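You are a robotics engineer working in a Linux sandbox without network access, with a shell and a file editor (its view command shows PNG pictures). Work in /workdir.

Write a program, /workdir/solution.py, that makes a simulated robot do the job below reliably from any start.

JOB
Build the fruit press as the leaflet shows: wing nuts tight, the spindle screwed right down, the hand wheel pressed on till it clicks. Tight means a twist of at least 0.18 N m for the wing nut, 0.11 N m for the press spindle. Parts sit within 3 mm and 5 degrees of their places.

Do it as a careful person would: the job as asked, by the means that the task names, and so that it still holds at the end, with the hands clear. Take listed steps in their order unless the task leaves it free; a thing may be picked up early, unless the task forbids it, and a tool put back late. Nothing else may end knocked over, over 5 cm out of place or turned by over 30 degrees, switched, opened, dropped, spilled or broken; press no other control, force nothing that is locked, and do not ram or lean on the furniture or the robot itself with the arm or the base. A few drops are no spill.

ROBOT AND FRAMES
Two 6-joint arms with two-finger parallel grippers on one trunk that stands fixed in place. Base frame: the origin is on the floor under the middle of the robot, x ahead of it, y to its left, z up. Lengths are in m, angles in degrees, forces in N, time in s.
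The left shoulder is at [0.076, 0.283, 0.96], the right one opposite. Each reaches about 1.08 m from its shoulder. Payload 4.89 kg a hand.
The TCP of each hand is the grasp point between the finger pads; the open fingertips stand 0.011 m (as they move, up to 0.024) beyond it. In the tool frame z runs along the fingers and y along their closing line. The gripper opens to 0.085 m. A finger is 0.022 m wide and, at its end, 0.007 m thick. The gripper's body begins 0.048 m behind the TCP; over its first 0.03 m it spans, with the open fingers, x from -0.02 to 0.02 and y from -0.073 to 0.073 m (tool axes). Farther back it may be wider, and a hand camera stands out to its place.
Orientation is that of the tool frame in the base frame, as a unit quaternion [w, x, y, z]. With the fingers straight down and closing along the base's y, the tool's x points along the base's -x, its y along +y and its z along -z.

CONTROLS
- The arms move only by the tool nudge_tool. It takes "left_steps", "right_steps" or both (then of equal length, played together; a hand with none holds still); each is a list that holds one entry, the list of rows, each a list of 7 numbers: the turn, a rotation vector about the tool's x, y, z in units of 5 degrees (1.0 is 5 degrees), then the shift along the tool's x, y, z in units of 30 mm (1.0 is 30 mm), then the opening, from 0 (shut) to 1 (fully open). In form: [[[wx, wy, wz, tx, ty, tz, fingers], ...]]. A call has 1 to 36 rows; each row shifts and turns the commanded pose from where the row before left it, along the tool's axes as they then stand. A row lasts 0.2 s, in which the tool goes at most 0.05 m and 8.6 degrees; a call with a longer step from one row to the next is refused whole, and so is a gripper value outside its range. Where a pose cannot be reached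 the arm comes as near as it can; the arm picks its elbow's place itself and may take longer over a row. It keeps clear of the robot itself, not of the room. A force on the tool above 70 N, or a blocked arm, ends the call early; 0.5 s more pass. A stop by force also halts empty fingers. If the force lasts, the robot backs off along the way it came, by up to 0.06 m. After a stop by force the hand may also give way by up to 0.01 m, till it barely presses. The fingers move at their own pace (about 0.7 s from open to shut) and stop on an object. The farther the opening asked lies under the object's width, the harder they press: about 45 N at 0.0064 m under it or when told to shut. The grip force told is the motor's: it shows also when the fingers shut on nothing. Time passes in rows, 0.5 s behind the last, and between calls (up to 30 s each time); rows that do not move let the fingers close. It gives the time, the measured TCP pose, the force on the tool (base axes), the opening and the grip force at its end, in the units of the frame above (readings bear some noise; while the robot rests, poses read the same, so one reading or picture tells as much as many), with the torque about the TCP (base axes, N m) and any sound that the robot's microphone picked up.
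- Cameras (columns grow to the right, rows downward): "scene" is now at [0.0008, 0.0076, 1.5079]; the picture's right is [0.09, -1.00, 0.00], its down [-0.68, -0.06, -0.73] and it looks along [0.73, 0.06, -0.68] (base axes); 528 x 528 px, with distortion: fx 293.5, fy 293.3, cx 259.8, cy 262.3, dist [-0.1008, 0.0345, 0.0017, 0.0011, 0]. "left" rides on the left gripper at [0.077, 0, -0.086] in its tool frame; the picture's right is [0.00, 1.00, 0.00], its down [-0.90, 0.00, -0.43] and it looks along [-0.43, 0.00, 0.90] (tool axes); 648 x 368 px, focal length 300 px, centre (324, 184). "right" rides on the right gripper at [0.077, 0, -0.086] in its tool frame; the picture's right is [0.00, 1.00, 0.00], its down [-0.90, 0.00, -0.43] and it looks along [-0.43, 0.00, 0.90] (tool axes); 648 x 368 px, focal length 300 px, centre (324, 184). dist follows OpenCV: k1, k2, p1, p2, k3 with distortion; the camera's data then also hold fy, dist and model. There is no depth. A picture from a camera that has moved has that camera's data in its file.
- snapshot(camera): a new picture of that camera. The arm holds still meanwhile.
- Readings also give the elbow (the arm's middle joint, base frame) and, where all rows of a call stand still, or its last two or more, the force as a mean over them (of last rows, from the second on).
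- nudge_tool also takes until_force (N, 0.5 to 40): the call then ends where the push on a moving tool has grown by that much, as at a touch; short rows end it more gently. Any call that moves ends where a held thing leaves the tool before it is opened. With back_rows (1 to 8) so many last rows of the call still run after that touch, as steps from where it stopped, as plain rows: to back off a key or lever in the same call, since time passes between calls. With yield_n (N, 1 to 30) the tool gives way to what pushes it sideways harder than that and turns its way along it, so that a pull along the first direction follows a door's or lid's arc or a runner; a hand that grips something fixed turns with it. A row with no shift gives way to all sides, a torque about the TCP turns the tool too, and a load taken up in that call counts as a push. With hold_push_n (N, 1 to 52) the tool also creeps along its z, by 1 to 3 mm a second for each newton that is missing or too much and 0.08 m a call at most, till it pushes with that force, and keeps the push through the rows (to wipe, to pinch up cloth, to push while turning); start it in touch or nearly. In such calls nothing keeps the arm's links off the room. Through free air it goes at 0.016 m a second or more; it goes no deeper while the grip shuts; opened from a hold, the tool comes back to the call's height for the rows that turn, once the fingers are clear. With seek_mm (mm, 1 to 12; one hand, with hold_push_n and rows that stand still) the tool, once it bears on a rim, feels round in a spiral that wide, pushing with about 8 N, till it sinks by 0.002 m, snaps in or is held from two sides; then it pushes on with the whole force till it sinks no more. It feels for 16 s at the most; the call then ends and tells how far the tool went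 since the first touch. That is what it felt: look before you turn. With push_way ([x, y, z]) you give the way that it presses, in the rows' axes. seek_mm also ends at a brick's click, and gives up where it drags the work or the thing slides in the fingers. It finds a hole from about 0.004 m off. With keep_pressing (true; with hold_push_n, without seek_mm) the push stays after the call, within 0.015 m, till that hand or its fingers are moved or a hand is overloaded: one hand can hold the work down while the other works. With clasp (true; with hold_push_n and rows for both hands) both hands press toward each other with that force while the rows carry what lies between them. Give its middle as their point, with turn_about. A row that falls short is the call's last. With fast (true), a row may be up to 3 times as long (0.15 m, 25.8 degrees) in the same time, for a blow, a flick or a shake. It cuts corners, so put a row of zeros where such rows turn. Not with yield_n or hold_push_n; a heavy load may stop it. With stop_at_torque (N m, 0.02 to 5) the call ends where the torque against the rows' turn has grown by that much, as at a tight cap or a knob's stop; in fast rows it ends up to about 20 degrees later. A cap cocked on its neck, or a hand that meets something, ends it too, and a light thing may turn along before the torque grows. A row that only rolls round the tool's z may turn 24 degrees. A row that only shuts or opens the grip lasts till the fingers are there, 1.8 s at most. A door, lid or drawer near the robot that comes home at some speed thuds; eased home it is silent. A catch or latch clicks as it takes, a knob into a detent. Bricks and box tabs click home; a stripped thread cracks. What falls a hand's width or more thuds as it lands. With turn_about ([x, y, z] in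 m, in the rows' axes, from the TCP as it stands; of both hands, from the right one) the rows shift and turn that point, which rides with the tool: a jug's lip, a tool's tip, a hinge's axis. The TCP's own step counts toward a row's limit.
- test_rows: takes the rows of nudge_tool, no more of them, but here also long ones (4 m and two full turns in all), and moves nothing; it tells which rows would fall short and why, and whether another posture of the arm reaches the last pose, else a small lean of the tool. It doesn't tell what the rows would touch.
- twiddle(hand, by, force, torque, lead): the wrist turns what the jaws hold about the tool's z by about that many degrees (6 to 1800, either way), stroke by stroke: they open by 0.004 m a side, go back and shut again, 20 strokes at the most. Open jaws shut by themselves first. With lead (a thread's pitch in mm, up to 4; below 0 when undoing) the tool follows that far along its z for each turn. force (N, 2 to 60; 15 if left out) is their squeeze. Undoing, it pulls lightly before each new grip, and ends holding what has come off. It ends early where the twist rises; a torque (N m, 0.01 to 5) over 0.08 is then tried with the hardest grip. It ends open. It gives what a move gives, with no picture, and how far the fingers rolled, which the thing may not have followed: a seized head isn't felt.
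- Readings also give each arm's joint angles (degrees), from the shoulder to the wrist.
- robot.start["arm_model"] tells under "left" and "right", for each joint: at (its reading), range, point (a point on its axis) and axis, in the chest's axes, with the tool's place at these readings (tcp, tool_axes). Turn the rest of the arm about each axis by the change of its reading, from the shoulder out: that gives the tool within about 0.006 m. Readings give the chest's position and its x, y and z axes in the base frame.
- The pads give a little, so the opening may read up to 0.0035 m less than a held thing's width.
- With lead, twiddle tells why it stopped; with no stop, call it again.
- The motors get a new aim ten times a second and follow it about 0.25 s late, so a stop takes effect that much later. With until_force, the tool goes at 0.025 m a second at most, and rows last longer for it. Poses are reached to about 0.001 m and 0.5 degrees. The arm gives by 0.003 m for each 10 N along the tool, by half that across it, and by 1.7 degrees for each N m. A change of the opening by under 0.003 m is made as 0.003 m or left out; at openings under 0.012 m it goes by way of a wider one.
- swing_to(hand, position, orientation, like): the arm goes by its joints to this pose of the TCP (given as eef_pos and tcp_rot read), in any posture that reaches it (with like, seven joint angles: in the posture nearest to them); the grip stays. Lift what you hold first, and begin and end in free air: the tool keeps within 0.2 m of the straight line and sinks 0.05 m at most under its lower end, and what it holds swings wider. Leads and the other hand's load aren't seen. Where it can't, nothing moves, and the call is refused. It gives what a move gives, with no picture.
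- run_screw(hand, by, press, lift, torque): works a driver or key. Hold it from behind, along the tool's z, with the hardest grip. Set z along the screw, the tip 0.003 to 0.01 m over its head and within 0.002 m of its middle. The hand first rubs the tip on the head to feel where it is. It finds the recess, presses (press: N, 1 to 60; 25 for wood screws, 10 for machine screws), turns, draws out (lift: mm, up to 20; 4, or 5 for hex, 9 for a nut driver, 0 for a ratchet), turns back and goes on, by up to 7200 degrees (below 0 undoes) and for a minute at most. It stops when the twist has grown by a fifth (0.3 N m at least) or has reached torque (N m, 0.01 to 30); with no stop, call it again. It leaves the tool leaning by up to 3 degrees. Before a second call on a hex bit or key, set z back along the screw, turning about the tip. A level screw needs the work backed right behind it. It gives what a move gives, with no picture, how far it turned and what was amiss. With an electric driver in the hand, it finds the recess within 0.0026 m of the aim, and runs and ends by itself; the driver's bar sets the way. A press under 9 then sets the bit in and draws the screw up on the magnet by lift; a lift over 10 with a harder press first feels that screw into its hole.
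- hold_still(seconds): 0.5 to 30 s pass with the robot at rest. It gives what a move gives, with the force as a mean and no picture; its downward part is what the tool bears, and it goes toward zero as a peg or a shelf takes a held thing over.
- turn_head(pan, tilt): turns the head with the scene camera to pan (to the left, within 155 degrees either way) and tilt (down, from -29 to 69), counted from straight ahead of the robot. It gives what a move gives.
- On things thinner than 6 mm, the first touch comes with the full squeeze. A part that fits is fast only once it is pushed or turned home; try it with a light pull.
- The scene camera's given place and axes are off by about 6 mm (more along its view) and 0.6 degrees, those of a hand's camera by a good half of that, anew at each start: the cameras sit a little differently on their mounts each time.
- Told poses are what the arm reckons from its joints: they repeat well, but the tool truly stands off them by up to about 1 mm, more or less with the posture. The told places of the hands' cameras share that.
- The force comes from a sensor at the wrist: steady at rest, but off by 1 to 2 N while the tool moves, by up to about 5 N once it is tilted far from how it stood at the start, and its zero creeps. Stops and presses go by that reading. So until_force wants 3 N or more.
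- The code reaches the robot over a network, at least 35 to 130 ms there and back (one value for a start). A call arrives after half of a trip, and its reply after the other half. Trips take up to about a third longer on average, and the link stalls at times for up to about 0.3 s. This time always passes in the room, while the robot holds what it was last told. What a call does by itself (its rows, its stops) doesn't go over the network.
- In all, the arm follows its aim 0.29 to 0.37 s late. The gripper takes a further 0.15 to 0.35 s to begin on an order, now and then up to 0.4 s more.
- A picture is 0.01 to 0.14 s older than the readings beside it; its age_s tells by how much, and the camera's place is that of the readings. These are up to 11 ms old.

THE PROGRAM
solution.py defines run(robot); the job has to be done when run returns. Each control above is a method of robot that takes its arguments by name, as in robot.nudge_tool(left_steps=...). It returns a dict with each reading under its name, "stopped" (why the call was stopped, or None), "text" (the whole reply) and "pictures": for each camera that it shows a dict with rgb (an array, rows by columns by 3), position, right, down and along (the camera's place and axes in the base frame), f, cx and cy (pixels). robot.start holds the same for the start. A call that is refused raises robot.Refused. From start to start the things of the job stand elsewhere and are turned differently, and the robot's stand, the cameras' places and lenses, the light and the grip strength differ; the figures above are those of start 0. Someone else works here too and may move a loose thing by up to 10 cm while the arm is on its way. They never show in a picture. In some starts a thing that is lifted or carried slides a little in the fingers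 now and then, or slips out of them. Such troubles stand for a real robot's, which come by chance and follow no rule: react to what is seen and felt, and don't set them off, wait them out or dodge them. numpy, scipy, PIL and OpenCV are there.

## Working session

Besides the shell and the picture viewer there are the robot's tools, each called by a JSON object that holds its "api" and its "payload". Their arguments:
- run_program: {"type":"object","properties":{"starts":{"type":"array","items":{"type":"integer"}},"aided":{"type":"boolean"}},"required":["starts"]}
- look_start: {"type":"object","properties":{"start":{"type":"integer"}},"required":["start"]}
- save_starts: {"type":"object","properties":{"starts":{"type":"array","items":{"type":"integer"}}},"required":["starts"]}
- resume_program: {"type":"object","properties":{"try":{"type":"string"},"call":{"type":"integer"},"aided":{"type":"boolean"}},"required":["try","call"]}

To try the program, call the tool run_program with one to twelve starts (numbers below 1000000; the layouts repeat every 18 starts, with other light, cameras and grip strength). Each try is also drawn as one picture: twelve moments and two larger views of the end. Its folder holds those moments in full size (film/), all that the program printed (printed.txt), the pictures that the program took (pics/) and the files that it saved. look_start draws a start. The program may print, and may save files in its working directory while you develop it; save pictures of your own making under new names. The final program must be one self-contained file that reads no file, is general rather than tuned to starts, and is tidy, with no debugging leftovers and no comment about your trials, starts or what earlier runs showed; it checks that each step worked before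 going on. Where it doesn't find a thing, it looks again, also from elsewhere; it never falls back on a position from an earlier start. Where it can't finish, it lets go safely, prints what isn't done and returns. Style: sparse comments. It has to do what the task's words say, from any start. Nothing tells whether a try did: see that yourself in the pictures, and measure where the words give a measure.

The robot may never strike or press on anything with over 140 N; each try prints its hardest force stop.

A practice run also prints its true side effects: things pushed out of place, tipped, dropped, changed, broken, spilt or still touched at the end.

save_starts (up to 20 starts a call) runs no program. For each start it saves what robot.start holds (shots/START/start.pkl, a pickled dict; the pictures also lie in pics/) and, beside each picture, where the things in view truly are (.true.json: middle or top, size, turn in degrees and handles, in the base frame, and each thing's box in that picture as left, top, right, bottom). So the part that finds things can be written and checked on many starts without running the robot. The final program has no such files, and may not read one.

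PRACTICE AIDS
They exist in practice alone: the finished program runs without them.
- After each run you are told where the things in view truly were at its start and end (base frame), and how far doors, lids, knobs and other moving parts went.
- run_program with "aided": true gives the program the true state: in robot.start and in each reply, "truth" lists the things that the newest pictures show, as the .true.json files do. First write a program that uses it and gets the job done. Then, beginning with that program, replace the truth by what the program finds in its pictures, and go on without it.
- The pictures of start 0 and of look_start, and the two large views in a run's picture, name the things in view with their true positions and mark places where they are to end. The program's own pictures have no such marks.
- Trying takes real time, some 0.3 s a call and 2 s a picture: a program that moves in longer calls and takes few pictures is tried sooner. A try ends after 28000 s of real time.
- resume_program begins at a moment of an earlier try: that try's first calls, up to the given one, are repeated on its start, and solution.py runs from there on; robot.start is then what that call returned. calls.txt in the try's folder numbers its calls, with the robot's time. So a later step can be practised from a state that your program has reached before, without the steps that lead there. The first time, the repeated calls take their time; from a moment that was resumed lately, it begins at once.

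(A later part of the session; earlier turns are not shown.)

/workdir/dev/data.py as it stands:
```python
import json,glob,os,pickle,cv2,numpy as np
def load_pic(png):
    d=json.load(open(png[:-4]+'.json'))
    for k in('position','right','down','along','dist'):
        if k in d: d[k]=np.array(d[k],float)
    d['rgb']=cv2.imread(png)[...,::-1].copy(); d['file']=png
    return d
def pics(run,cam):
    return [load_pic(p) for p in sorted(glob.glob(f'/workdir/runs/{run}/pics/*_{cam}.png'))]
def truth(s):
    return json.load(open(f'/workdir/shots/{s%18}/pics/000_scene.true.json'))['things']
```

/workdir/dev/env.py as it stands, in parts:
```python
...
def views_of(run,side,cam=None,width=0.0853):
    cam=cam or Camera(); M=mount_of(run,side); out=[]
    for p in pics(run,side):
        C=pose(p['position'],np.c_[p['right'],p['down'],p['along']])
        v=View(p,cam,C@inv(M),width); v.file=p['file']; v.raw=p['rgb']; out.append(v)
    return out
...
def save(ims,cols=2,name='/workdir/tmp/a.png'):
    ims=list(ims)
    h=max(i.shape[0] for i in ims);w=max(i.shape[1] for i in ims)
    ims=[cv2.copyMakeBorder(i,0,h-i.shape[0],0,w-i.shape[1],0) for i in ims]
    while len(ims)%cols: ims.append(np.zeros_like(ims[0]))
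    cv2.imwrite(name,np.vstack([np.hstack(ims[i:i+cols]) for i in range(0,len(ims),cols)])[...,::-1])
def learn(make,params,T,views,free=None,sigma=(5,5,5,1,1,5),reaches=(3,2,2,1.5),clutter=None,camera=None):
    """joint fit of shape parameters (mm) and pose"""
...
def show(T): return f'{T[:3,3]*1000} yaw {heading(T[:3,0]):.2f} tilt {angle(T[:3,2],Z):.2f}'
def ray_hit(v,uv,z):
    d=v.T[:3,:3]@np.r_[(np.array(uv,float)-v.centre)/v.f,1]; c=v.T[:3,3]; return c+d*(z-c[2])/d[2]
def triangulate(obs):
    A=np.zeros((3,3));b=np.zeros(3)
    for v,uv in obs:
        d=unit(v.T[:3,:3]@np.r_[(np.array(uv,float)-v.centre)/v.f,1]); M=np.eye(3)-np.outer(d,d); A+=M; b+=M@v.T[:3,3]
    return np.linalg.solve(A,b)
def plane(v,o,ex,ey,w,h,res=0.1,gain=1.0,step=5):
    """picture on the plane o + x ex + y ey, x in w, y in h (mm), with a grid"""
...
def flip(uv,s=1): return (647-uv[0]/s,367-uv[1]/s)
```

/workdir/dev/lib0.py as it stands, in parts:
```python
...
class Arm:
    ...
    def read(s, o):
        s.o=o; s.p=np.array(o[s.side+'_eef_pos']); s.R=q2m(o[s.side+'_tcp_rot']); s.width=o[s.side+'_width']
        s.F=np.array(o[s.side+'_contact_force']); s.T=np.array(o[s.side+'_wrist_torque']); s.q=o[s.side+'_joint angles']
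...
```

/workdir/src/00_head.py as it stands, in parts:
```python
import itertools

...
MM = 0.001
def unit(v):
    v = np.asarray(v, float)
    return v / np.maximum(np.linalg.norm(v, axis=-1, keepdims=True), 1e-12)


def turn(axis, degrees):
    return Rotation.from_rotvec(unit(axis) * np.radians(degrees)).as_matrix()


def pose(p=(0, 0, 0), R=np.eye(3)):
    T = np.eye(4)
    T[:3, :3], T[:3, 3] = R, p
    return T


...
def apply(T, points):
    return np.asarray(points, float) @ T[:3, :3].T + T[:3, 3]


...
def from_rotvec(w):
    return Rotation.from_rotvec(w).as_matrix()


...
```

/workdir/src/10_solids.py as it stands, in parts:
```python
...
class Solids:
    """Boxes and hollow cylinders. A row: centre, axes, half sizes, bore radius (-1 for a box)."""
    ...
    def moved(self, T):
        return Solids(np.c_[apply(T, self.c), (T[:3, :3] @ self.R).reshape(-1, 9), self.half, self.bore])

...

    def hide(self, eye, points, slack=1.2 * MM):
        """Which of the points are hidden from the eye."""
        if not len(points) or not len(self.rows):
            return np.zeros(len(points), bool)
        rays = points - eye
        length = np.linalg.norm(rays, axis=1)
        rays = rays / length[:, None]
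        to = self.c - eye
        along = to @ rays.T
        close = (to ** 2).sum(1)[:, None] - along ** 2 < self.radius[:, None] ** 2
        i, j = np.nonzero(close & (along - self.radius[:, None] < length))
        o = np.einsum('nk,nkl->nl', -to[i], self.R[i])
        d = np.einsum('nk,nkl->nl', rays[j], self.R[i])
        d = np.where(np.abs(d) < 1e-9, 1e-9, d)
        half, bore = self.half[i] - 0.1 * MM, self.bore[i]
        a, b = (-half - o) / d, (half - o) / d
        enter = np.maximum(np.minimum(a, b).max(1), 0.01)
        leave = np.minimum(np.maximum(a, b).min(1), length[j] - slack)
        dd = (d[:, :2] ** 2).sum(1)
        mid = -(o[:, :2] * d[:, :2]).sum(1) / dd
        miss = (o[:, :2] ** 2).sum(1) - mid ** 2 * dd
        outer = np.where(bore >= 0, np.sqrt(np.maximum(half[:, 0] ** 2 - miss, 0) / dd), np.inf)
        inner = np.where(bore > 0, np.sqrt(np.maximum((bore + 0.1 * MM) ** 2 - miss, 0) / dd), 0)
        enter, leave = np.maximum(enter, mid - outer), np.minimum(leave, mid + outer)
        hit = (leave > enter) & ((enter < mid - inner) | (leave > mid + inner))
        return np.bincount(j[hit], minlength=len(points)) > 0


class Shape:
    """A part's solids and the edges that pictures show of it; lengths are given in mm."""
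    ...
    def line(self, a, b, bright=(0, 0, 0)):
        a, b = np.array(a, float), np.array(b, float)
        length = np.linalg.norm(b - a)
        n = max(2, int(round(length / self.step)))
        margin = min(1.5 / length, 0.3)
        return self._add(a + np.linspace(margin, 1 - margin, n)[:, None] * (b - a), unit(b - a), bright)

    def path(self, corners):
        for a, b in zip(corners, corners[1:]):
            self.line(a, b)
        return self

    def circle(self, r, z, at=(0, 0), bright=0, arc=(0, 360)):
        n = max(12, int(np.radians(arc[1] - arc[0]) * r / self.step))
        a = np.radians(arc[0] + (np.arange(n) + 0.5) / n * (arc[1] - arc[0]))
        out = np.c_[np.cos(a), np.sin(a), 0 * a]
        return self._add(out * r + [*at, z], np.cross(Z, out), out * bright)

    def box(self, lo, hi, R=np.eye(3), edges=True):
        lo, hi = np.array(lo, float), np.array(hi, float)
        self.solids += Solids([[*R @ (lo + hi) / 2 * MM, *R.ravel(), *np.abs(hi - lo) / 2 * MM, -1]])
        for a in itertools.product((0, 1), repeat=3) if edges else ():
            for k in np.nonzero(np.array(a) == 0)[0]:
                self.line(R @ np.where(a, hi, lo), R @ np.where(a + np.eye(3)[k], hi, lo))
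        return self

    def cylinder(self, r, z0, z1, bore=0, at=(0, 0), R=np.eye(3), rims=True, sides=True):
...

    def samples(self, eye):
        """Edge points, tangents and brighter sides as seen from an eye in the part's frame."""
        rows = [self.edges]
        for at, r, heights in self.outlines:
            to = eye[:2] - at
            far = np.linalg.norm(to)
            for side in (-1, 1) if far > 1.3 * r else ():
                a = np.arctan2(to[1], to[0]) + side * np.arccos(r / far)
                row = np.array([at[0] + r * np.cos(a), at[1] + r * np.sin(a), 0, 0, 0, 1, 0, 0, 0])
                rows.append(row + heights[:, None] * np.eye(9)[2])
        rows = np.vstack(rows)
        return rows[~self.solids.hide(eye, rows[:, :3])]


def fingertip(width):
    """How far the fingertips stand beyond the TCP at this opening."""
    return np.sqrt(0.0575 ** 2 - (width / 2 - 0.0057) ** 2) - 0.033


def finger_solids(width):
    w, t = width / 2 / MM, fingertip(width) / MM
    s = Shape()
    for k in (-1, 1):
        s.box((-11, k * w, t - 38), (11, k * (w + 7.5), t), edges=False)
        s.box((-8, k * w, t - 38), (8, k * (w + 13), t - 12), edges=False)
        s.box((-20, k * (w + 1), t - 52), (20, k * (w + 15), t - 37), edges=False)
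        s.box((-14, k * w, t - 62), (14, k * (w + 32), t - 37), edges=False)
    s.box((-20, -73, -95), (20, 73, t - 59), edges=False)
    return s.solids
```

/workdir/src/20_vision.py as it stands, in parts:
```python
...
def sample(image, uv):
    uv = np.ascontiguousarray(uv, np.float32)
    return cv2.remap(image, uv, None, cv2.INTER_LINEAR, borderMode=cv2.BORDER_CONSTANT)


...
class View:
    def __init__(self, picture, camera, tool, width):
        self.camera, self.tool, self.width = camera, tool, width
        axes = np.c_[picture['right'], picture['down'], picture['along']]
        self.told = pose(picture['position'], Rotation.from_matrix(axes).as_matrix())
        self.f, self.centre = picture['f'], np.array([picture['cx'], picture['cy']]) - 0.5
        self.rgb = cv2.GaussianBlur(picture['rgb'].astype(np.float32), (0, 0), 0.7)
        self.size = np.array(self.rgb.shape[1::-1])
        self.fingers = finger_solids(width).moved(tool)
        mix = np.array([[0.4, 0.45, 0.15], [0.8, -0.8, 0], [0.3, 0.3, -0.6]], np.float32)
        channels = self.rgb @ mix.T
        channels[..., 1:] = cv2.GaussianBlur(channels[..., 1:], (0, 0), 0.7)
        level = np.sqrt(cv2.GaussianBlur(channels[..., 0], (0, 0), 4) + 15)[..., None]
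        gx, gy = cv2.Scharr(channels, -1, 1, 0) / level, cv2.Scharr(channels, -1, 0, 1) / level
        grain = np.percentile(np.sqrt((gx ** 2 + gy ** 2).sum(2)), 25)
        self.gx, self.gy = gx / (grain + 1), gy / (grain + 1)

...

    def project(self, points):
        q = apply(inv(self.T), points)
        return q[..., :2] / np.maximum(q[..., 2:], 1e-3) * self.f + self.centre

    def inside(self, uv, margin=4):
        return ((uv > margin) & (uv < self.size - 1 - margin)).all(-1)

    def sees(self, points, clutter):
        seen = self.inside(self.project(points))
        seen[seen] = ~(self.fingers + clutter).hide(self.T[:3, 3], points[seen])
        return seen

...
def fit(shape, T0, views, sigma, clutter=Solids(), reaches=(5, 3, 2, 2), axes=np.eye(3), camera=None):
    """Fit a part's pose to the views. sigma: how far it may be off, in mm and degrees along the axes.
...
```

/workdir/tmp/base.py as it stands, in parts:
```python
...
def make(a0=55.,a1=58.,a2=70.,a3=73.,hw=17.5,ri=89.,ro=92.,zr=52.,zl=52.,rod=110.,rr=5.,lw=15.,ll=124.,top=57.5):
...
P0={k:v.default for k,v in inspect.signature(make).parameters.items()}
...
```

View /workdir/tmp/a.png

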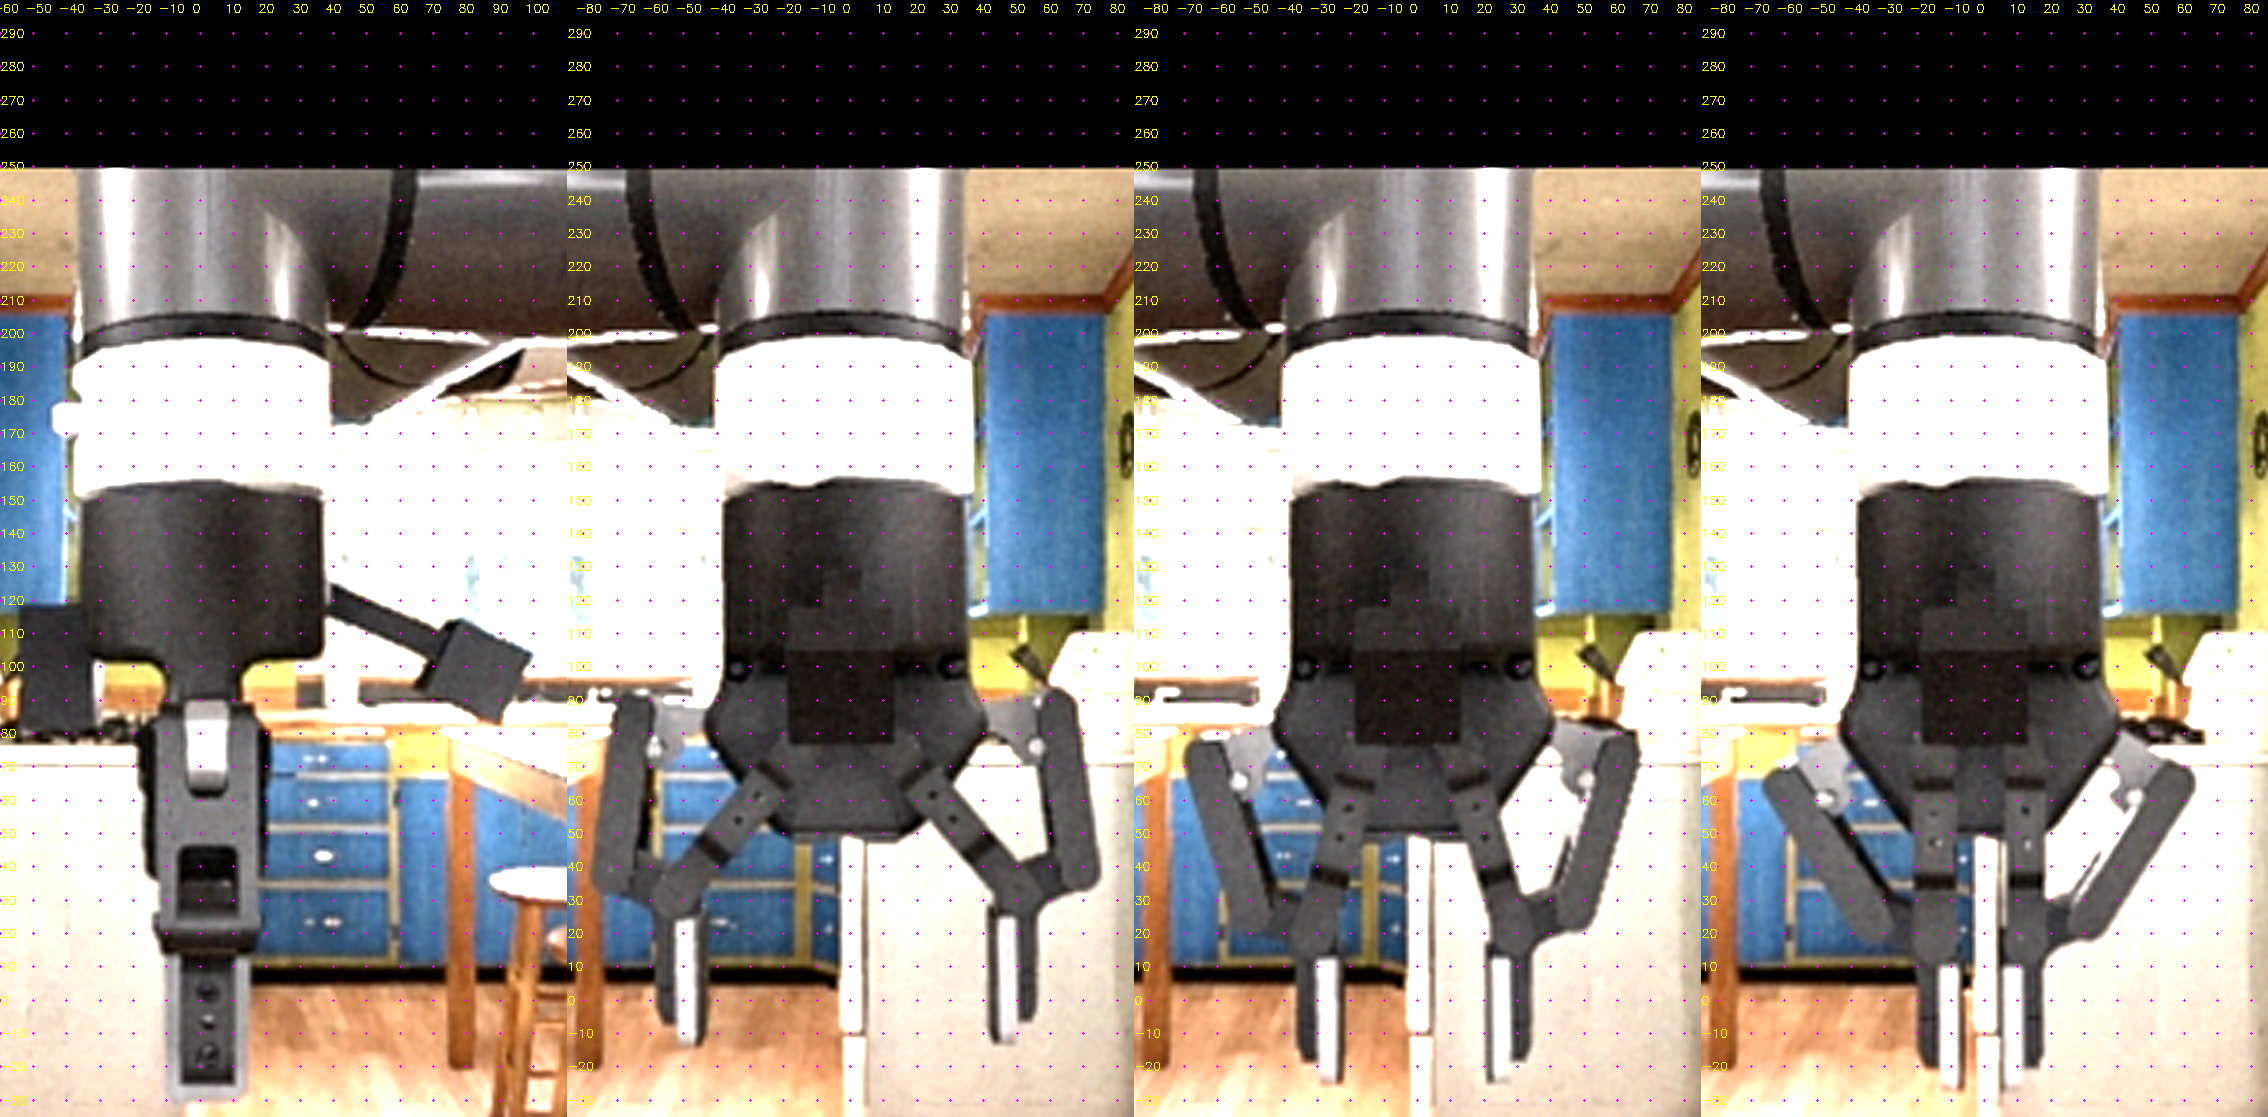

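```bash
cd /workdir && python3 - <<'EOF'
import re
s=open('src/10_solids.py').read()
i=s.index('def fingertip')
s=s[:i].rstrip()+'\n'
s=s.replace('''    def samples(self, eye):''','''    def beam(self, a, b, half_x, half_width):
        """A solid bar between two points of the y-z plane."""
        a, b = np.array([0, *a], float), np.array([0, *b], float)
        R = np.c_[X, np.cross(unit(b - a), X), unit(b - a)]
        margin = np.array([half_x, half_width, half_width * 0.6])
        return self.box(a @ R - margin, b @ R + margin, R, edges=False)

    def samples(self, eye):''')
s=s.replace('''    def hide(self''','''    def skin(self, step):
        """Points on the surfaces, at most about a step apart."""
        points = []
        for c, R, half, bore in zip(self.c, self.R, self.half, self.bore):
            xs, ys, zs = (np.linspace(-h, h, int(2 * h / step) + 2) for h in half)
            if bore < 0:
                q = np.array(list(itertools.product(xs, ys, zs)))
                q = q[(np.abs(q) > half - 1e-9).any(1)]
            else:
                a = np.linspace(0, 2 * np.pi, max(8, int(6.3 * half[0] / step)), endpoint=False)
                rings = [(half[0], z) for z in zs] + [(r, z) for z in zs[[0, -1]] for r in np.arange(bore, half[0], step)]
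                q = np.vstack([np.c_[r * np.cos(a), r * np.sin(a), z + 0 * a] for r, z in rings])
            points.append(c + q @ R.T)
        return np.vstack(points)

    def hide(self''')
s+='''

def fingertip(width):
    """How far the fingertips stand beyond the TCP at this opening."""
    return np.sqrt(0.0575 ** 2 - (width / 2 - 0.0057) ** 2) - 0.033


@functools.cache
def hand_model(width_mm):
    """The hand's solids in the tool frame, and points on the pads and on the rest of it."""
    w, t = width_mm / 2, fingertip(width_mm * MM) / MM
    pads, links, body = Shape(), Shape(), Shape()
    for k in (-1, 1):
        pads.box((-11, k * w, t - 38), (11, k * (w + 7.5), t), edges=False)
        pads.box((-7.5, k * (w + 7), t - 38), (7.5, k * (w + 13), t - 6), edges=False)
        links.beam((k * (w + 7), t - 44), (k * 13, -62), 19.5, 6)
        links.beam((k * (w + 7), t - 45), (k * (w + 26), t - 48), 13.5, 6)
        links.beam((k * (w + 26), t - 47), (k * (56 + w / 6), -66 - w / 2.2), 13.5, 7)
    links.box((-16, -24, -60), (16, 24, -48), edges=False)
    body.box((-19.5, -54, -92), (19.5, 54, -58), edges=False)
    body.cylinder(39, -295, -99)
    camera = Shape().box((64, -15, -116), (101, 15, -83), edges=False).box((37, -7, -126), (64, 7, -104), edges=False)
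    rest = np.vstack([links.solids.skin(8 * MM), (body.solids + camera.solids).skin(13 * MM)])
    return pads.solids + links.solids + body.solids, pads.solids.skin(5 * MM), rest
'''
open('src/10_solids.py','w').write(s)
s=open('src/00_head.py').read().replace('import itertools','import functools\nimport itertools')
open('src/00_head.py','w').write(s)
s=open('src/20_vision.py').read().replace('finger_solids(width).moved(tool)','hand_model(round(width / MM))[0].moved(tool)')
open('src/20_vision.py','w').write(s)
EOF
cat > tmp/m6.py <<'EOF'
exec(open('tmp/base.py').read().split("if __name__")[0])
def P(f): return {k:v.default for k,v in inspect.signature(f).parameters.items()}
P0.update(a0=52.4,a1=56.1,a2=67.9,a3=71.7,hw=17.4,ri=88.5,ro=92.8,zr=51.3,zl=48.8,rod=108,rr=4.9,lw=15.6,ll=123.6)
V=views_of('004_start0','left'); cam=V[0].camera
F=fit(make(**P0),pose([0.8495,0.062,0.74],turn(Z,-1)),V[1:],(5,5,5,.01,.01,3),camera=cam,reaches=(8,5,3,2,2))
V2=views_of('002_start0','left',cam)
R=turn(Z,-7); o=np.array([.86,.37,.77])
im=np.median([plane(v,o,R@-Y,R@X,(-200,200),(-170,190),0.4,1.3,10) for v in (V[7],V[8],V[9],V2[5],V2[6])],0).astype('u1')
im2=np.median([plane(v,o-[0,0,.02],R@-Y,R@X,(-200,200),(-170,190),0.4,1.3,10) for v in (V[7],V[8],V[9],V2[5],V2[1])],0).astype('u1')
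save([im,im2],2)
v,w=V2[1],V2[3]
a=lambda x,y:flip((x%972,y%552),1.5)
for n,(p,q) in dict(tl=((372,158),(240,655+0)),bl=((355,387),(180,1056)),br=((690,408),(833,1103))).items(): print(n,triangulate([(v,a(*p)),(w,a(*q))]))
print(ray_hit(v,a(355,387),.742),ray_hit(v,a(690,408),.742))
print(triangulate([(v,a(372,158)),(V2[2],a(1318,116)),(V2[4],a(1362,652))]),triangulate([(V2[2],a(1779,115)),(V2[4],a(1938,652))]))
EOF
python3 tmp/m6.py
```

```text
tl [1.2388 0.5562 1.0048]
bl [1.0953 0.571  0.7449]
br [1.0641 0.1522 0.7408]
[1.097  0.5714 0.742 ] [1.0595 0.156  0.742 ]
[1.2419 0.5579 1.0055] [1.2105 0.1374 1.0055]
```

View /workdir/tmp/a.png

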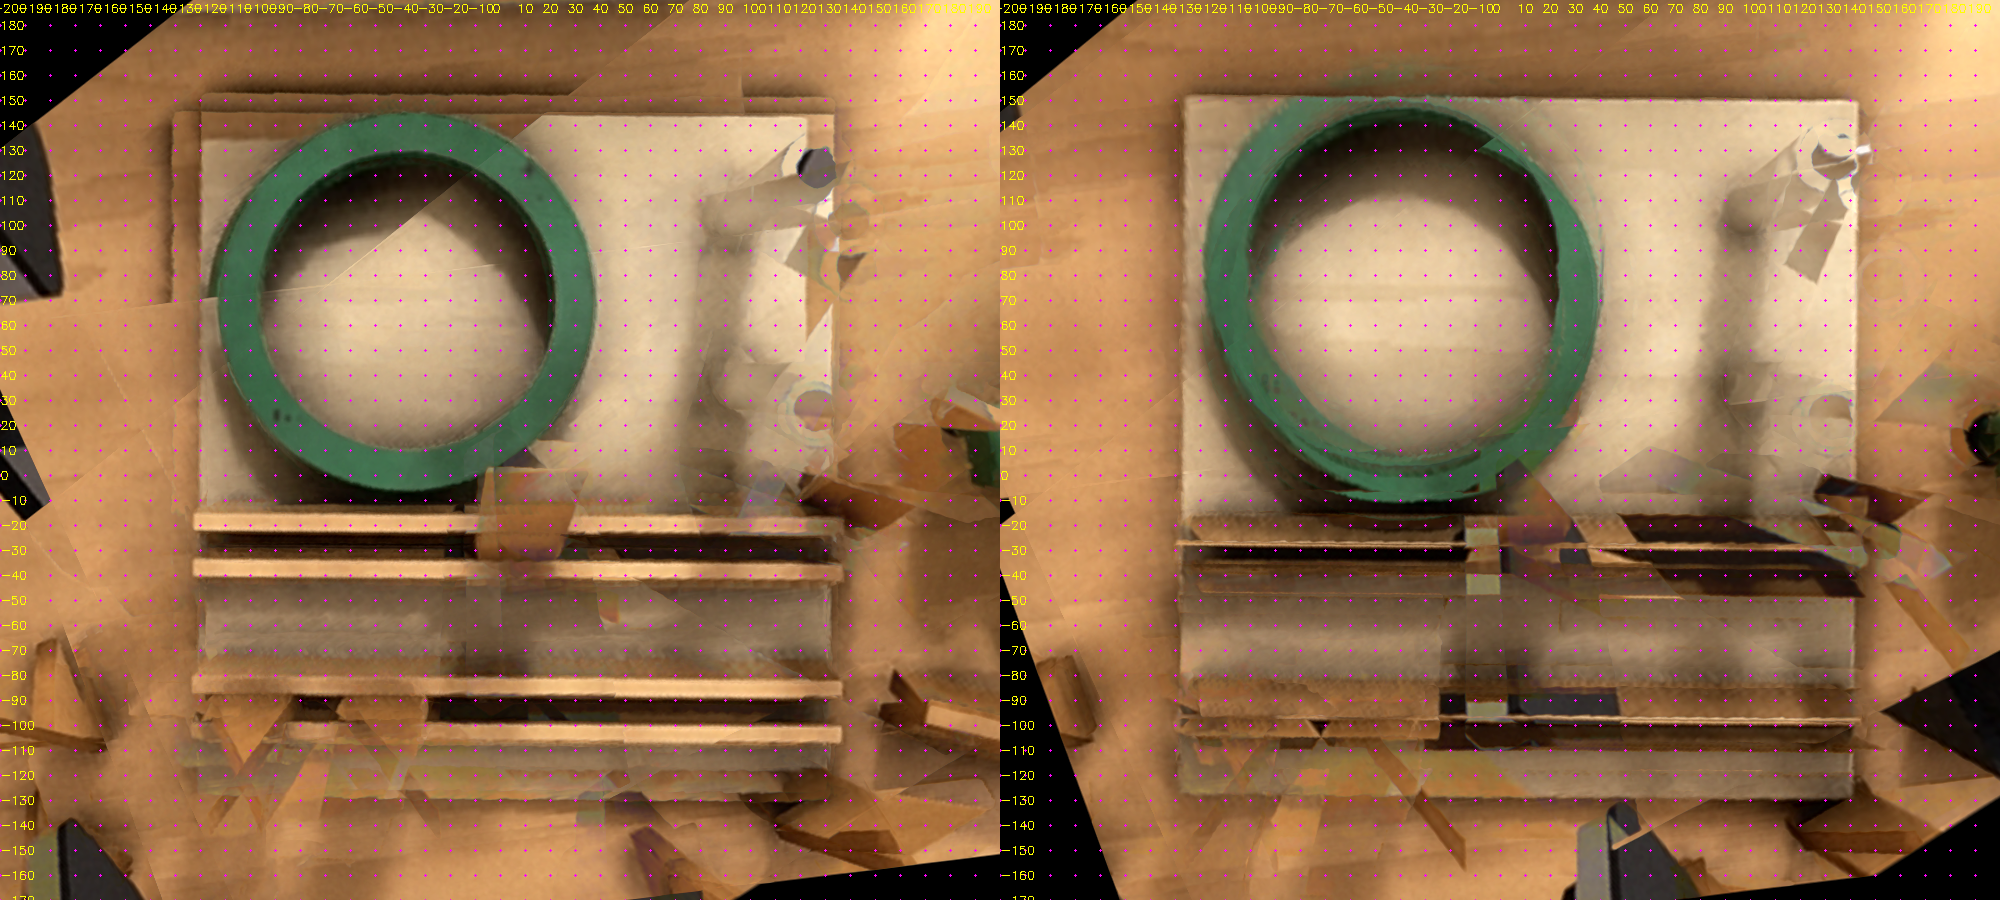

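```bash
cd /workdir && cat > tmp/m7.py <<'EOF'
exec(open('tmp/m6.py').read().split("R=turn(Z,-7)")[0])
def rack(hx=140.,hy=135.,l=130.,r0=-31.,r1=-49.5,r2=-96.5,r3=-115.,w=3.,h=30.):
    s=Shape(4); s.box((-hx,-hy,0),(hx,hy,10),edges=False); s.path([(-hx,-hy,10),(hx,-hy,10),(hx,hy,10),(-hx,hy,10),(-hx,-hy,10)])
    for r in(r0,r1,r2,r3):
        s.box((r-w,-l,10),(r+w,l,h),edges=False); s.path([(r-w,-l,h),(r+w,-l,h),(r+w,l,h),(r-w,l,h),(r-w,-l,h)])
    return s
R=turn(Z,-7); T=pose(np.array([.86,.37,.74])+R@[.012,-.008,0],R)
p,F=learn(rack,P(rack),T,V+V2,None,sigma=(3,3,.1,.01,.01,2),reaches=(5,3,2,2,1.5)); print(p,show(F.T),F.score)
V=views_of('003_start0','right'); x=np.load('tmp/cal_003_start0_right.npy'); V[0].camera.fix=pose(x[:3],from_rotvec(x[3:]))
R=turn(Z,2); o=np.array([.82,-.22,.75])
im=np.median([plane(v,o,R@-Y,R@X,(-200,200),(-180,180),0.45,1.2,10) for v in (V[1],V[3],V[4],V[7],V[8],V[10],V[11])],0).astype('u1')
save([im],1)
EOF
python3 tmp/m7.py
```

```text
{'hx': 139.94, 'hy': 134.91, 'l': 130.05, 'r0': -30.8, 'r1': -49.02, 'r2': -95.79, 'r3': -113.94, 'w': 3.55, 'h': 31.09} [870.2591 361.1808 739.279 ] yaw -7.45 tilt 0.02 0.7020663571230369
```

View /workdir/tmp/a.png

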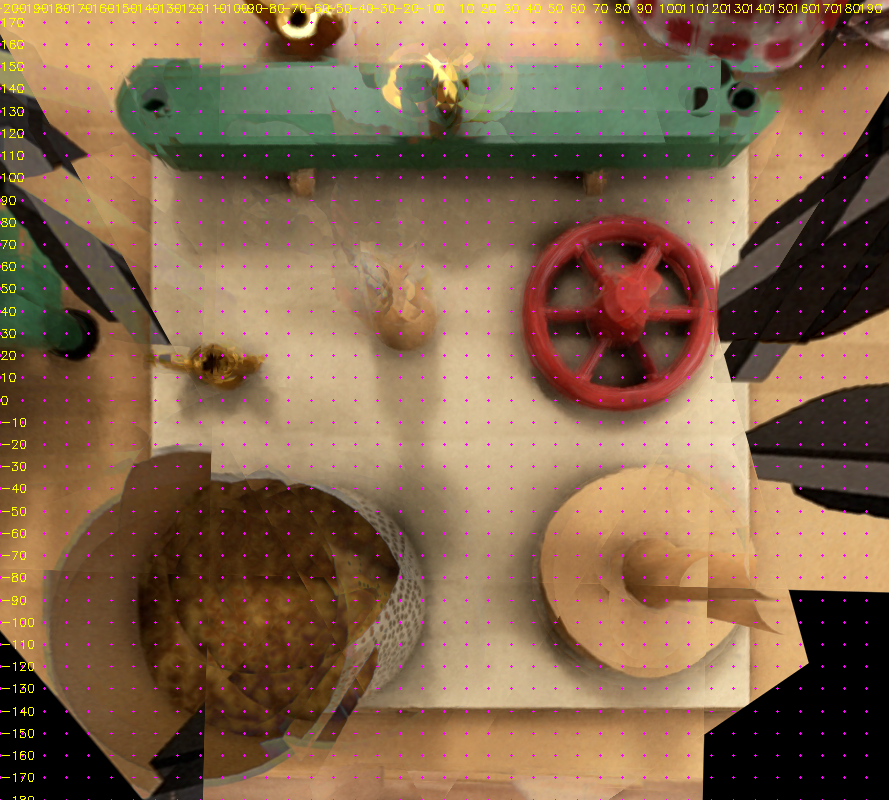

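```bash
cd /workdir && cat > src/30_parts.py <<'EOF'


# ---------------------------------------------------------------- the parts

TABLE = 0.740
BOARD = 10 * MM


def green(r, g, b):
    return (g > 1.08 * r) & (g > 0.95 * b)


def red(r, g, b):
    return (r > 1.9 * g) & (b > 0.55 * g)


def wood(r, g, b):
    return (r > 1.05 * g) & (r < 2.4 * g) & (g > 1.1 * b)


def brass(r, g, b):
    return (r > g) & (r < 2.4 * g) & (g > 1.3 * b)


def steel(r, g, b):
    return (r < 1.55 * g) & (g < 1.6 * b) & (g < 1.1 * r)


class Grip:
    """Where the fingers take a part: the tool's pose in the part's frame, the width, and a cost."""

    def __init__(self, point, across, approach, width, depth, cost):
        approach = unit(approach)
        self.point, self.width, self.cost = np.array(point) * MM, width * MM, cost
        self.T = pose(self.point - approach * (fingertip(self.width) - depth * MM),
                      np.c_[np.cross(across, approach), across, approach])


def grips(point, across, width, depths, leans=range(-60, 61, 10), cost=0.0):
    """A fan of grips, leaning about the closing line; depths are fingertip depths in mm, best first."""
    return [Grip(point, side * across, turn(across, lean) @ -Z, width, depth, cost + abs(lean) / 60 + (depths[0] - depth) / 12)
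            for depth in depths for lean in leans for side in (1, -1)]


class Part:
    """turns: how many ways round it looks the same (0: round); ends: its height, if its two ends are alike.
    lies: the ways it can lie other than upright."""

    def __init__(self, name, shape, colour, paint, turns=1, ends=0, lies=(), grips=()):
        self.name, self.shape, self.colour, self.paint = name, shape, colour, np.array(paint, float) * MM
        self.turns, self.ends, self.lies = turns, ends, lies
        self.grips = sorted(grips, key=lambda grip: grip.cost)
        self.skin = shape.solids.skin(7 * MM if turns != 1 else 20 * MM)
        self.middle = (self.skin.min(0) + self.skin.max(0)) / 2
        self.radius = np.linalg.norm(self.skin - self.middle, axis=1).max()
        self.alike = [pose(R=turn(Z, a)) for a in np.arange(0, 360, 360 / (turns or 24))]
        if ends:
            self.alike += [S @ pose(Z * ends * MM, turn(X, 180)) for S in self.alike]


def ring(r, z, n=12):
    return [turn(Z, a) @ [r, 0, z] for a in np.arange(0, 360, 360 / n)]


def base_part():
    s = Shape(3)
    for k in range(10):
        R = turn(Z, 36 * k)
        for x, half, bright in ((52.4, 16, 1), (56.1, 15, -1), (67.9, 15, 1), (71.7, 21, -1)):
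            s.line(R @ [x, -half, 58.3], R @ [x, half, 58.3], bright * R @ X)
        for side in (-1, 1):
            s.line(R @ [60, side * 17.4, 58.3], R @ [68, side * 17.4, 58.3], side * R @ Y)
    s.circle(88.5, 52.1, bright=1, arc=(-170, 170))
    for arc in ((-170, -102), (-78, 78), (102, 170)):
        s.circle(92.8, 52.1, arc=arc)
    s.cylinder(92, 0, 51.5, rims=False, sides=False).cylinder(74, 40, 57.5, rims=False, sides=False)
    s.box((-15.6, -123.6, 0), (15.6, 123.6, 49.5), edges=False).box((-119, -14, 25), (0, 14, 48), edges=False)
    for y in (-1, 1):
        s.cylinder(4.9, 52, 174, at=(0, y * 108), rims=False).cylinder(3.9, 174, 187, at=(0, y * 108), rims=False)
        s.path([(-15.6, y * 93, 49.6), (-15.6, y * 123.6, 49.6), (15.6, y * 123.6, 49.6), (15.6, y * 93, 49.6)])
    return Part('base', s, green, ring(90, 52))


def board_part(name):
    s = Shape(5).box((-140, -135, 0), (140, 135, 10), edges=False)
    s.path([(-140, -135, 10), (140, -135, 10), (140, 135, 10), (-140, 135, 10), (-140, -135, 10)])
    if name == 'rack':
        for x in (-30.8, -49, -95.8, -114):
            s.box((x - 3.2, -130, 10), (x + 3.2, 130, 30), edges=False)
            s.path([(x - 3.5, -130, 30.3), (x + 3.5, -130, 30.3), (x + 3.5, 130, 30.3), (x - 3.5, 130, 30.3),
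                    (x - 3.5, -130, 30.3)])
    else:
        s.cylinder(14.4, 10, 44.6, at=SOCKET[:2] / MM, rims=False).circle(14.4, 44.6, SOCKET[:2] / MM)
        for y in (-65, 65):
            s.box((90, y - 5, 10), (130, y + 5, 22), edges=False)
    return Part(name, s, None, [])


def crossbar_part():
    s = Shape(3).box((-16, -123, 0), (16, 123, 18), edges=False).cylinder(14.2, 18, 28, rims=False, sides=False)
    for z, side in itertools.product((0, 18), (-1, 1)):
        s.line((side * 15.9, -108, z), (side * 15.9, 108, z))
        s.circle(15.9, z, (0, side * 108), arc=(0, side * 180) if side > 0 else (180, 360))
        s.circle(5.4, z, (0, side * 108), bright=1)
    s.circle(14.2, 27.7).circle(7.3, 27.7, bright=1)
    holds = [g for y, cost in ((0, 0), (-25, 0.5), (25, 0.5)) for g in grips((0, y, 11), X, 32, (9, 4, 0), cost=cost)]
    holds += grips((0, 0, 9), Z, 18, (10,), (), 3)
    return Part('crossbar', s, green, [(0, y, 18) for y in (-90, -60, -30, 30, 60, 90)], 2, grips=holds)


def nut_part():
    s = Shape(1.5).cylinder(9, 0, 12, rims=False).circle(8.8, 12).circle(4.4, 12, bright=1).circle(9, 0)
    for side in (-1, 1):
        s.box((side * 9, -2, 2), (side * 15, 2, 13), edges=False).box((side * 14, -2, 9), (side * 21.5, 2, 20), edges=False)
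        for y in (-2, 2):
            s.path([(side * x, y, z) for x, z in ((9, 13), (14, 21), (20.5, 20), (22, 12), (13, 2))])
        s.line((side * 20.5, -2, 20), (side * 20.5, 2, 20))
    holds = grips((0, 0, 7), Y, 18, (6, 3, -1, -4))
    return Part('wing nut', s, brass, ring(7, 12, 8) + [(17, 0, 20), (-17, 0, 20)], 2,
                lies=[turn(X, 75), turn(X, 180)], grips=holds)


def wheel_part():
    s = Shape(3).cylinder(42.3, 3.5, 6.5, bore=32.7, rims=False, sides=False).circle(42.5, 5).circle(32.5, 5)
    s.cylinder(13, 0, 25.5, rims=False).cylinder(9, 25.5, 29.3, rims=False, sides=False).circle(13, 25.5).circle(9, 29.3)
    return Part('hand wheel', s, red, ring(37.5, 9) + ring(5, 29, 4), 0, lies=[turn(X, 150)],
                grips=grips((0, 0, 20), Y, 26, (8, 4, 0)))


SOCKET = np.array([34, 19, 10]) * MM
BASE, RACK, TRAY = base_part(), board_part('rack'), board_part('tray')
CROSSBAR, NUT, WHEEL = crossbar_part(), nut_part(), wheel_part()
STAVE = Part('stave', Shape().box((-5, -16.5, 0), (5, 16.5, 95)), wood,
             [(0, y, z) for y in (-10, 0, 10) for z in (0, 95)] + [(x, y, z) for x, y in ((5, 0), (-5, 0), (0, 16.5), (0, -16.5))
                                                                  for z in (15, 47, 80)],
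             2, 95, [turn(X, 90), turn(Y, 90)],
             grips((0, 0, 85), X, 10, (9, 3), (0, -7, 7, -15, 15, -22, 22, -30, 30, -45, 45, -60, 60))
             + grips((0, 0, 83), Y, 33, (10, 2, -4), cost=1.0))
STRAINER = Part('strainer', Shape(3).cylinder(51, 0, 70, bore=48.3, rims=False).circle(51, 70).circle(48.3, 70).circle(51, 0)
                .cylinder(48.3, 0, 30, rims=False, sides=False), steel, ring(49.6, 70), 0, lies=[turn(X, 90)],
                grips=grips((0, 49.3, 57), Y, 3.5, (12,)))
PLATE = Part('plate', Shape(3).cylinder(45.9, 0, 13.3).cylinder(12.7, 13.3, 74), wood, ring(35, 13) + ring(6, 74, 4), 0,
             lies=[turn(X, 119)], grips=grips((0, 0, 63), Y, 25.5, (10,), range(-90, 91, 10)))
HOOP = Part('hoop', Shape(3).cylinder(75.8, 0, 20, bore=70, rims=False).cylinder(70, 15, 20, bore=59.8, rims=False, sides=False)
            .circle(75.8, 20).circle(59.8, 20).circle(75.8, 0), green, ring(68, 20), 0,
            grips=grips((0, 67.5, 14), Y, 17, (7, 2)))
TUBE = Part('spacer tube', Shape(2).cylinder(10, 0, 105, rims=False).circle(9.9, 0).circle(9.9, 105)
            .circle(5.3, 0, bright=1).circle(5.3, 105, bright=1), steel, ring(8, 105, 6) + ring(8, 0, 6) + ring(10, 52, 6), 0, 105,
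            [turn(X, 90)], grips((0, 0, 97), Y, 20, (10, 4, -1)))
SPINDLE = Part('spindle', Shape(2).cylinder(14.3, 74, 92).cylinder(4.8, 92, 106, rims=False).circle(3.8, 106)
               .cylinder(6, 0, 74, rims=False), steel, ring(10, 92, 8) + ring(14.3, 83, 8), 0, lies=[turn(X, 84), turn(X, 90)],
               grips=grips((0, 0, 83), Y, 28.6, (14, 8, 2)))
EOF
cat > src/40_find.py <<'EOF'


# ---------------------------------------------------------------- finding things

class Sweep:
    """The edges of several views, laid onto level planes over a part of the table."""

    def __init__(self, views, lo, hi, res=1.25 * MM):
        self.views, self.lo, self.res = views, np.array(lo[:2]), res
        self.size = ((np.array(hi[:2]) - self.lo) / res).astype(int)
        self.planes = {}

    def plane(self, level):
        """Twice the edges' direction as cosine and sine, weighted by their trust, at a height in mm."""
        if level not in self.planes:
            w, h = self.size
            total = np.zeros((3, h, w), np.float32)
            xs, ys = np.arange(w, dtype=np.float32)[None], np.arange(h, dtype=np.float32)[:, None]
            for view in self.views:
                K = np.array([[view.f, 0, view.centre[0]], [0, view.f, view.centre[1]], [0, 0, 1]])
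                H = K @ inv(view.T)[:3] @ [[self.res, 0, self.lo[0]], [0, self.res, self.lo[1]], [0, 0, level * MM], [0, 0, 1]]
                H = H.astype(np.float32)
                depth = H[2, 0] * xs + H[2, 1] * ys + H[2, 2]
                u, v = ((H[k, 0] * xs + H[k, 1] * ys + H[k, 2]) / np.maximum(depth, 0.03) for k in (0, 1))
                a, b, c, seen = cv2.split(cv2.remap(view.ridges, u, v, cv2.INTER_LINEAR))
                ux, uy, vx, vy = H[0, 0] - u * H[2, 0], H[0, 1] - u * H[2, 1], H[1, 0] - v * H[2, 0], H[1, 1] - v * H[2, 1]
                px, py = a * ux + b * vx, b * ux + c * vx
                xx, xy, yy = px * ux + py * vx, px * uy + py * vy, (a * uy + 2 * b * vy) * uy + c * vy * vy
                seen *= (depth > 0.05) / (1 + (depth / 0.4) ** 4)
                weight = seen * (a + c) / (xx + yy + 1e-9)
                total += [(yy - xx) * weight, -2 * xy * weight, seen]
            self.planes[level] = total[:2] / (total[2] + 0.5)
        return self.planes[level]

    def scores(self, part, R, floor):
        """For each place: how well the part's upper edges match, with its middle there."""
        points, tangents = upper_edges(part, R)
        lift = floor - (part.skin @ R[2]).min()
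        cells = np.round((points - R @ part.middle)[:, :2] / self.res).astype(int)
        twice = 2 * np.arctan2(tangents[:, 1], tangents[:, 0])
        w, h = self.size
        total = np.zeros((h, w), np.float32)
        for (i, j), z, a in zip(cells, points[:, 2] + lift, twice):
            if abs(i) < w and abs(j) < h:
                to = total[max(0, -j):h - max(0, j), max(0, -i):w - max(0, i)]
                for plane, k in zip(self.plane(int(round(z / MM / 2.5)) * 2.5), (np.cos(a), np.sin(a))):
                    cv2.scaleAdd(plane[max(0, j):h + min(0, j), max(0, i):w + min(0, i)], k, to, to)
        return total / max(len(cells), 1), lift

    def peaks(self, part, rests, count):
        """The best matching poses among the rests, each an orientation and a floor's height."""
        best = np.full(self.size[::-1], -1, np.float32)
        which = np.zeros(best.shape, int)
        lifts = []
        for k, (R, floor) in enumerate(rests):
            score, lift = self.scores(part, R, floor)
            lifts.append(lift)
            which[score > best] = k
            best = np.maximum(best, score)
        js, is_ = np.nonzero(best == cv2.dilate(best, np.ones((7, 7))))
        found = []
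        for n in np.argsort(-best[js, is_])[:count]:
            k = which[js[n], is_[n]]
            R = rests[k][0]
            xy = self.lo + np.array([is_[n], js[n]]) * self.res - (R @ part.middle)[:2]
            found.append((best[js[n], is_[n]], pose([*xy, lifts[k]], R)))
        return found


def upper_edges(part, R, most=64):
    """The level edges of a part that show from most sides above it."""
    rows = part.shape.edges
    rows = rows[np.abs(rows[:, 3:6] @ R[2]) < 0.7]
    eyes = [part.middle + R.T @ eye for eye in np.array(ring(0.13, 0.28, 5))]
    rows = rows[np.mean([~part.shape.solids.hide(eye, rows[:, :3]) for eye in eyes], 0) > 0.7]
    for _, r, heights in part.shape.outlines if abs(R[2, 2]) < 0.7 else ():
        for side in (-r, r):
            sides = [[*(unit(np.cross(Z, R[2])) * side + Z * z), *Z, 0, 0, 0] for z in heights]
            rows = np.vstack([rows, sides])
    rows = rows[np.linspace(0, len(rows) - 1, min(most, len(rows))).astype(int)]
    return rows[:, :3] @ R.T, rows[:, 3:6] @ R.T


def spun(part, R, floors, span=None):
    """Rests in all directions, in steps that suit the part's size."""
    level = abs(R[2, 2]) > 0.999
    if level and not part.turns:
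        return [(R, floor) for floor in floors]
    if span is None:
        span = (0, 360 / part.turns if level else 180 if part.ends and abs(R[2, 2]) < 0.01 else 360)
    length = np.linalg.norm(((part.skin - part.middle) @ R.T)[:, :2], axis=1).max()
    step = 30 if not part.turns and abs(R[2, 2]) > 0.95 else np.degrees(3 * MM / length)
    return [(turn(Z, a) @ R, floor) for a in np.arange(*span, step) for floor in floors]


def painted(part, T, views, clutter=Solids()):
    """The share of the part's visible sample points that have its colour."""
    if part.colour is None:
        return 1.0
    points = apply(T, part.paint)
    hidden = clutter + part.shape.solids.moved(T)
    colours = [view.colours(points)[view.sees(points, hidden)] for view in views]
    colours = np.vstack(colours + [np.zeros((1, 3))])
    return part.colour(*colours.T).mean()


def best_views(views, point, count):
    """The views that see the point from nearest by."""
    seeing = [v for v in views if v.sees(np.array([point]), Solids())[0] and v.inside(v.project(point), 15)]
    return sorted(seeing, key=lambda v: np.linalg.norm(v.T[:3, 3] - point))[:count]
EOF
python3 - <<'EOF'
s=open('/workdir/src/20_vision.py').read()
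s=s.replace('''    def project(self, points):''','''    @functools.cached_property
    def ridges(self):
        """Thinned edges as the products of their normals' parts, and where the fingers leave the view free."""
        a, b, c = ((p * q).sum(2) for p, q in ((self.gx, self.gx), (self.gx, self.gy), (self.gy, self.gy)))
        power = np.hypot(a - c, 2 * b)
        normal = cv2.merge(cv2.polarToCart(None, np.arctan2(2 * b, a - c) / 2))
        grid = np.dstack(np.meshgrid(*map(np.arange, self.size)))
        crest = (power >= sample(power, grid + normal)) & (power > sample(power, grid - normal))
        trust = crest * power / (power + 9)
        nx, ny = cv2.split(normal)
        ridges = cv2.GaussianBlur(np.dstack([nx * nx, nx * ny, ny * ny]) * trust[..., None] * 2.3, (0, 0), 1.0)
        rays = np.dstack([(grid[::4, ::4] + 1.5 - self.centre) / self.f, np.ones(grid[::4, ::4].shape[:2])])
        hidden = self.fingers.hide(self.T[:3, 3], apply(self.T, rays.reshape(-1, 3))).reshape(rays.shape[:2])
        free = cv2.resize(cv2.erode(np.float32(~hidden), np.ones((3, 3))), tuple(self.size))
        return np.dstack([ridges, free]).astype(np.float32)

    def project(self, points):''')
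open('/workdir/src/20_vision.py','w').write(s)
EOF
cat >> dev/env.py <<'EOF'
def true_pose(t):
    """pose in my part frame (upright things only)"""
    return np.array(t['centre'])
def survey(s,side):
    V=views_of(f'004_start{s}',side); cam=V[0].camera
    b=[t for t in truth(s) if t['name']=='press base'][0]; R=turn(Z,b['yaw']+90)
    T=pose(np.r_[b['centre'][:2],.74]+R@[.0125,0,0],R)
    F=fit(BASE.shape,T,V[1:],(5,5,2,.01,.01,3),camera=cam,reaches=(10,8,5,3,2,2))
    return V,F
EOF
cat > tmp/f1.py <<'EOF'
exec(open('dev/env.py').read())
for s in map(int,sys.argv[1:]):
    V,B=survey(s,'left'); b=B.T[:3,3]; t=time.time()
    S=Sweep(V[1:],b+[-.26,-.12,0],b+[.3,.6,0])
    tr=[x for x in truth(s) if x['name']=='oak stave']
    P=S.peaks(STAVE,spun(STAVE,np.eye(3),(.74,.75)),24); print('start',s,len(V),B.score,time.time()-t,[(x['tilt']) for x in tr if x['tilt']>3])
    out=[]
    for sc,T in P:
        c=apply(T,STAVE.middle); W=best_views(V,apply(T,[0,0,.09]),7)
        F=fit(STAVE.shape,T,W,(3,3,1.5,1,1,8),reaches=(3,2,2)); c=apply(F.T,STAVE.middle)
        d=min(np.linalg.norm(c-x['centre']) for x in tr)
        out.append(f'{sc:.2f}/{F.score:.2f}/{painted(STAVE,F.T,W):.1f}/{d*1000:.0f}')
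    print(' '.join(out),time.time()-t)
EOF
python3 tmp/f1.py 0 1 2 3
```

```text
start 0 20 0.860798647323371 0.8337771892547607 [90]
0.45/0.56/1.0/1 0.45/0.60/1.0/1 0.42/0.55/1.0/1 0.42/0.65/1.0/1 0.40/0.50/1.0/1 0.39/0.53/1.0/1 0.39/0.48/1.0/1 0.35/0.49/1.0/1 0.32/0.58/1.0/1 0.28/0.23/1.0/8 0.26/0.16/0.9/343 0.25/0.24/1.0/20 0.24/0.23/0.5/343 0.24/0.35/1.0/11 0.23/0.29/0.1/289 0.23/0.23/0.1/296 0.23/0.17/0.2/294 0.23/0.32/1.0/11 0.22/0.28/0.1/291 0.22/0.30/0.0/302 0.22/0.20/0.3/282 0.22/0.23/1.0/10 0.22/0.07/1.0/91 0.22/0.18/0.1/293 1.1727840900421143
start 1 20 0.8105047148587179 0.783048152923584 [90, 90]
0.51/0.57/1.0/1 0.50/0.57/1.0/1 0.48/0.52/0.9/1 0.45/0.53/1.0/2 0.42/0.54/1.0/2 0.39/0.52/1.0/2 0.37/0.52/1.0/2 0.35/0.53/1.0/1 0.29/0.37/1.0/18 0.27/0.19/0.0/222 0.27/0.13/0.1/217 0.26/0.00/0.0/222 0.25/0.22/0.0/152 0.25/0.37/1.0/22 0.25/0.26/1.0/10 0.24/0.17/0.1/243 0.24/0.27/1.0/11 0.24/0.19/0.2/246 0.23/0.16/1.0/55 0.23/0.19/0.2/209 0.23/0.30/0.1/210 0.23/0.32/1.0/9 0.23/0.30/0.3/289 0.23/0.22/0.0/132 1.1266436576843262
start 2 20 0.8092174917572877 0.7726047039031982 [90]
0.49/0.46/0.9/2 0.46/0.55/1.0/2 0.41/0.53/1.0/2 0.41/0.52/1.0/3 0.41/0.50/1.0/3 0.40/0.49/0.9/2 0.40/0.52/1.0/2 0.39/0.48/1.0/1 0.29/0.48/1.0/2 0.29/0.29/0.9/10 0.27/0.18/0.8/297 0.24/0.17/0.6/297 0.24/0.20/0.8/313 0.23/0.27/1.0/8 0.22/0.16/0.9/50 0.22/0.29/1.0/22 0.22/0.28/0.9/10 0.22/0.21/0.6/263 0.22/0.29/0.9/10 0.22/0.18/0.0/146 0.22/0.17/0.0/131 0.22/0.22/1.0/4 0.22/0.22/0.9/10 0.21/0.23/0.2/218 1.1215386390686035
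start 3 20 0.835326126067798 0.7820422649383545 [90]
0.44/0.51/1.0/1 0.44/0.56/0.9/2 0.43/0.54/1.0/1 0.42/0.53/0.9/1 0.41/0.60/1.0/1 0.38/0.49/1.0/1 0.32/0.36/1.0/1 0.31/0.51/1.0/1 0.28/0.32/0.6/247 0.27/0.18/0.0/160 0.26/0.44/1.0/1 0.24/0.16/1.0/65 0.24/0.19/1.0/64 0.23/0.17/1.0/63 0.23/0.14/1.0/65 0.23/0.19/1.0/62 0.23/0.22/0.6/240 0.23/0.10/0.6/258 0.23/0.22/1.0/9 0.23/0.16/0.0/157 0.22/0.15/1.0/60 0.22/0.25/1.0/71 0.22/0.24/1.0/9 0.21/0.13/1.0/68 1.138550043106079
```

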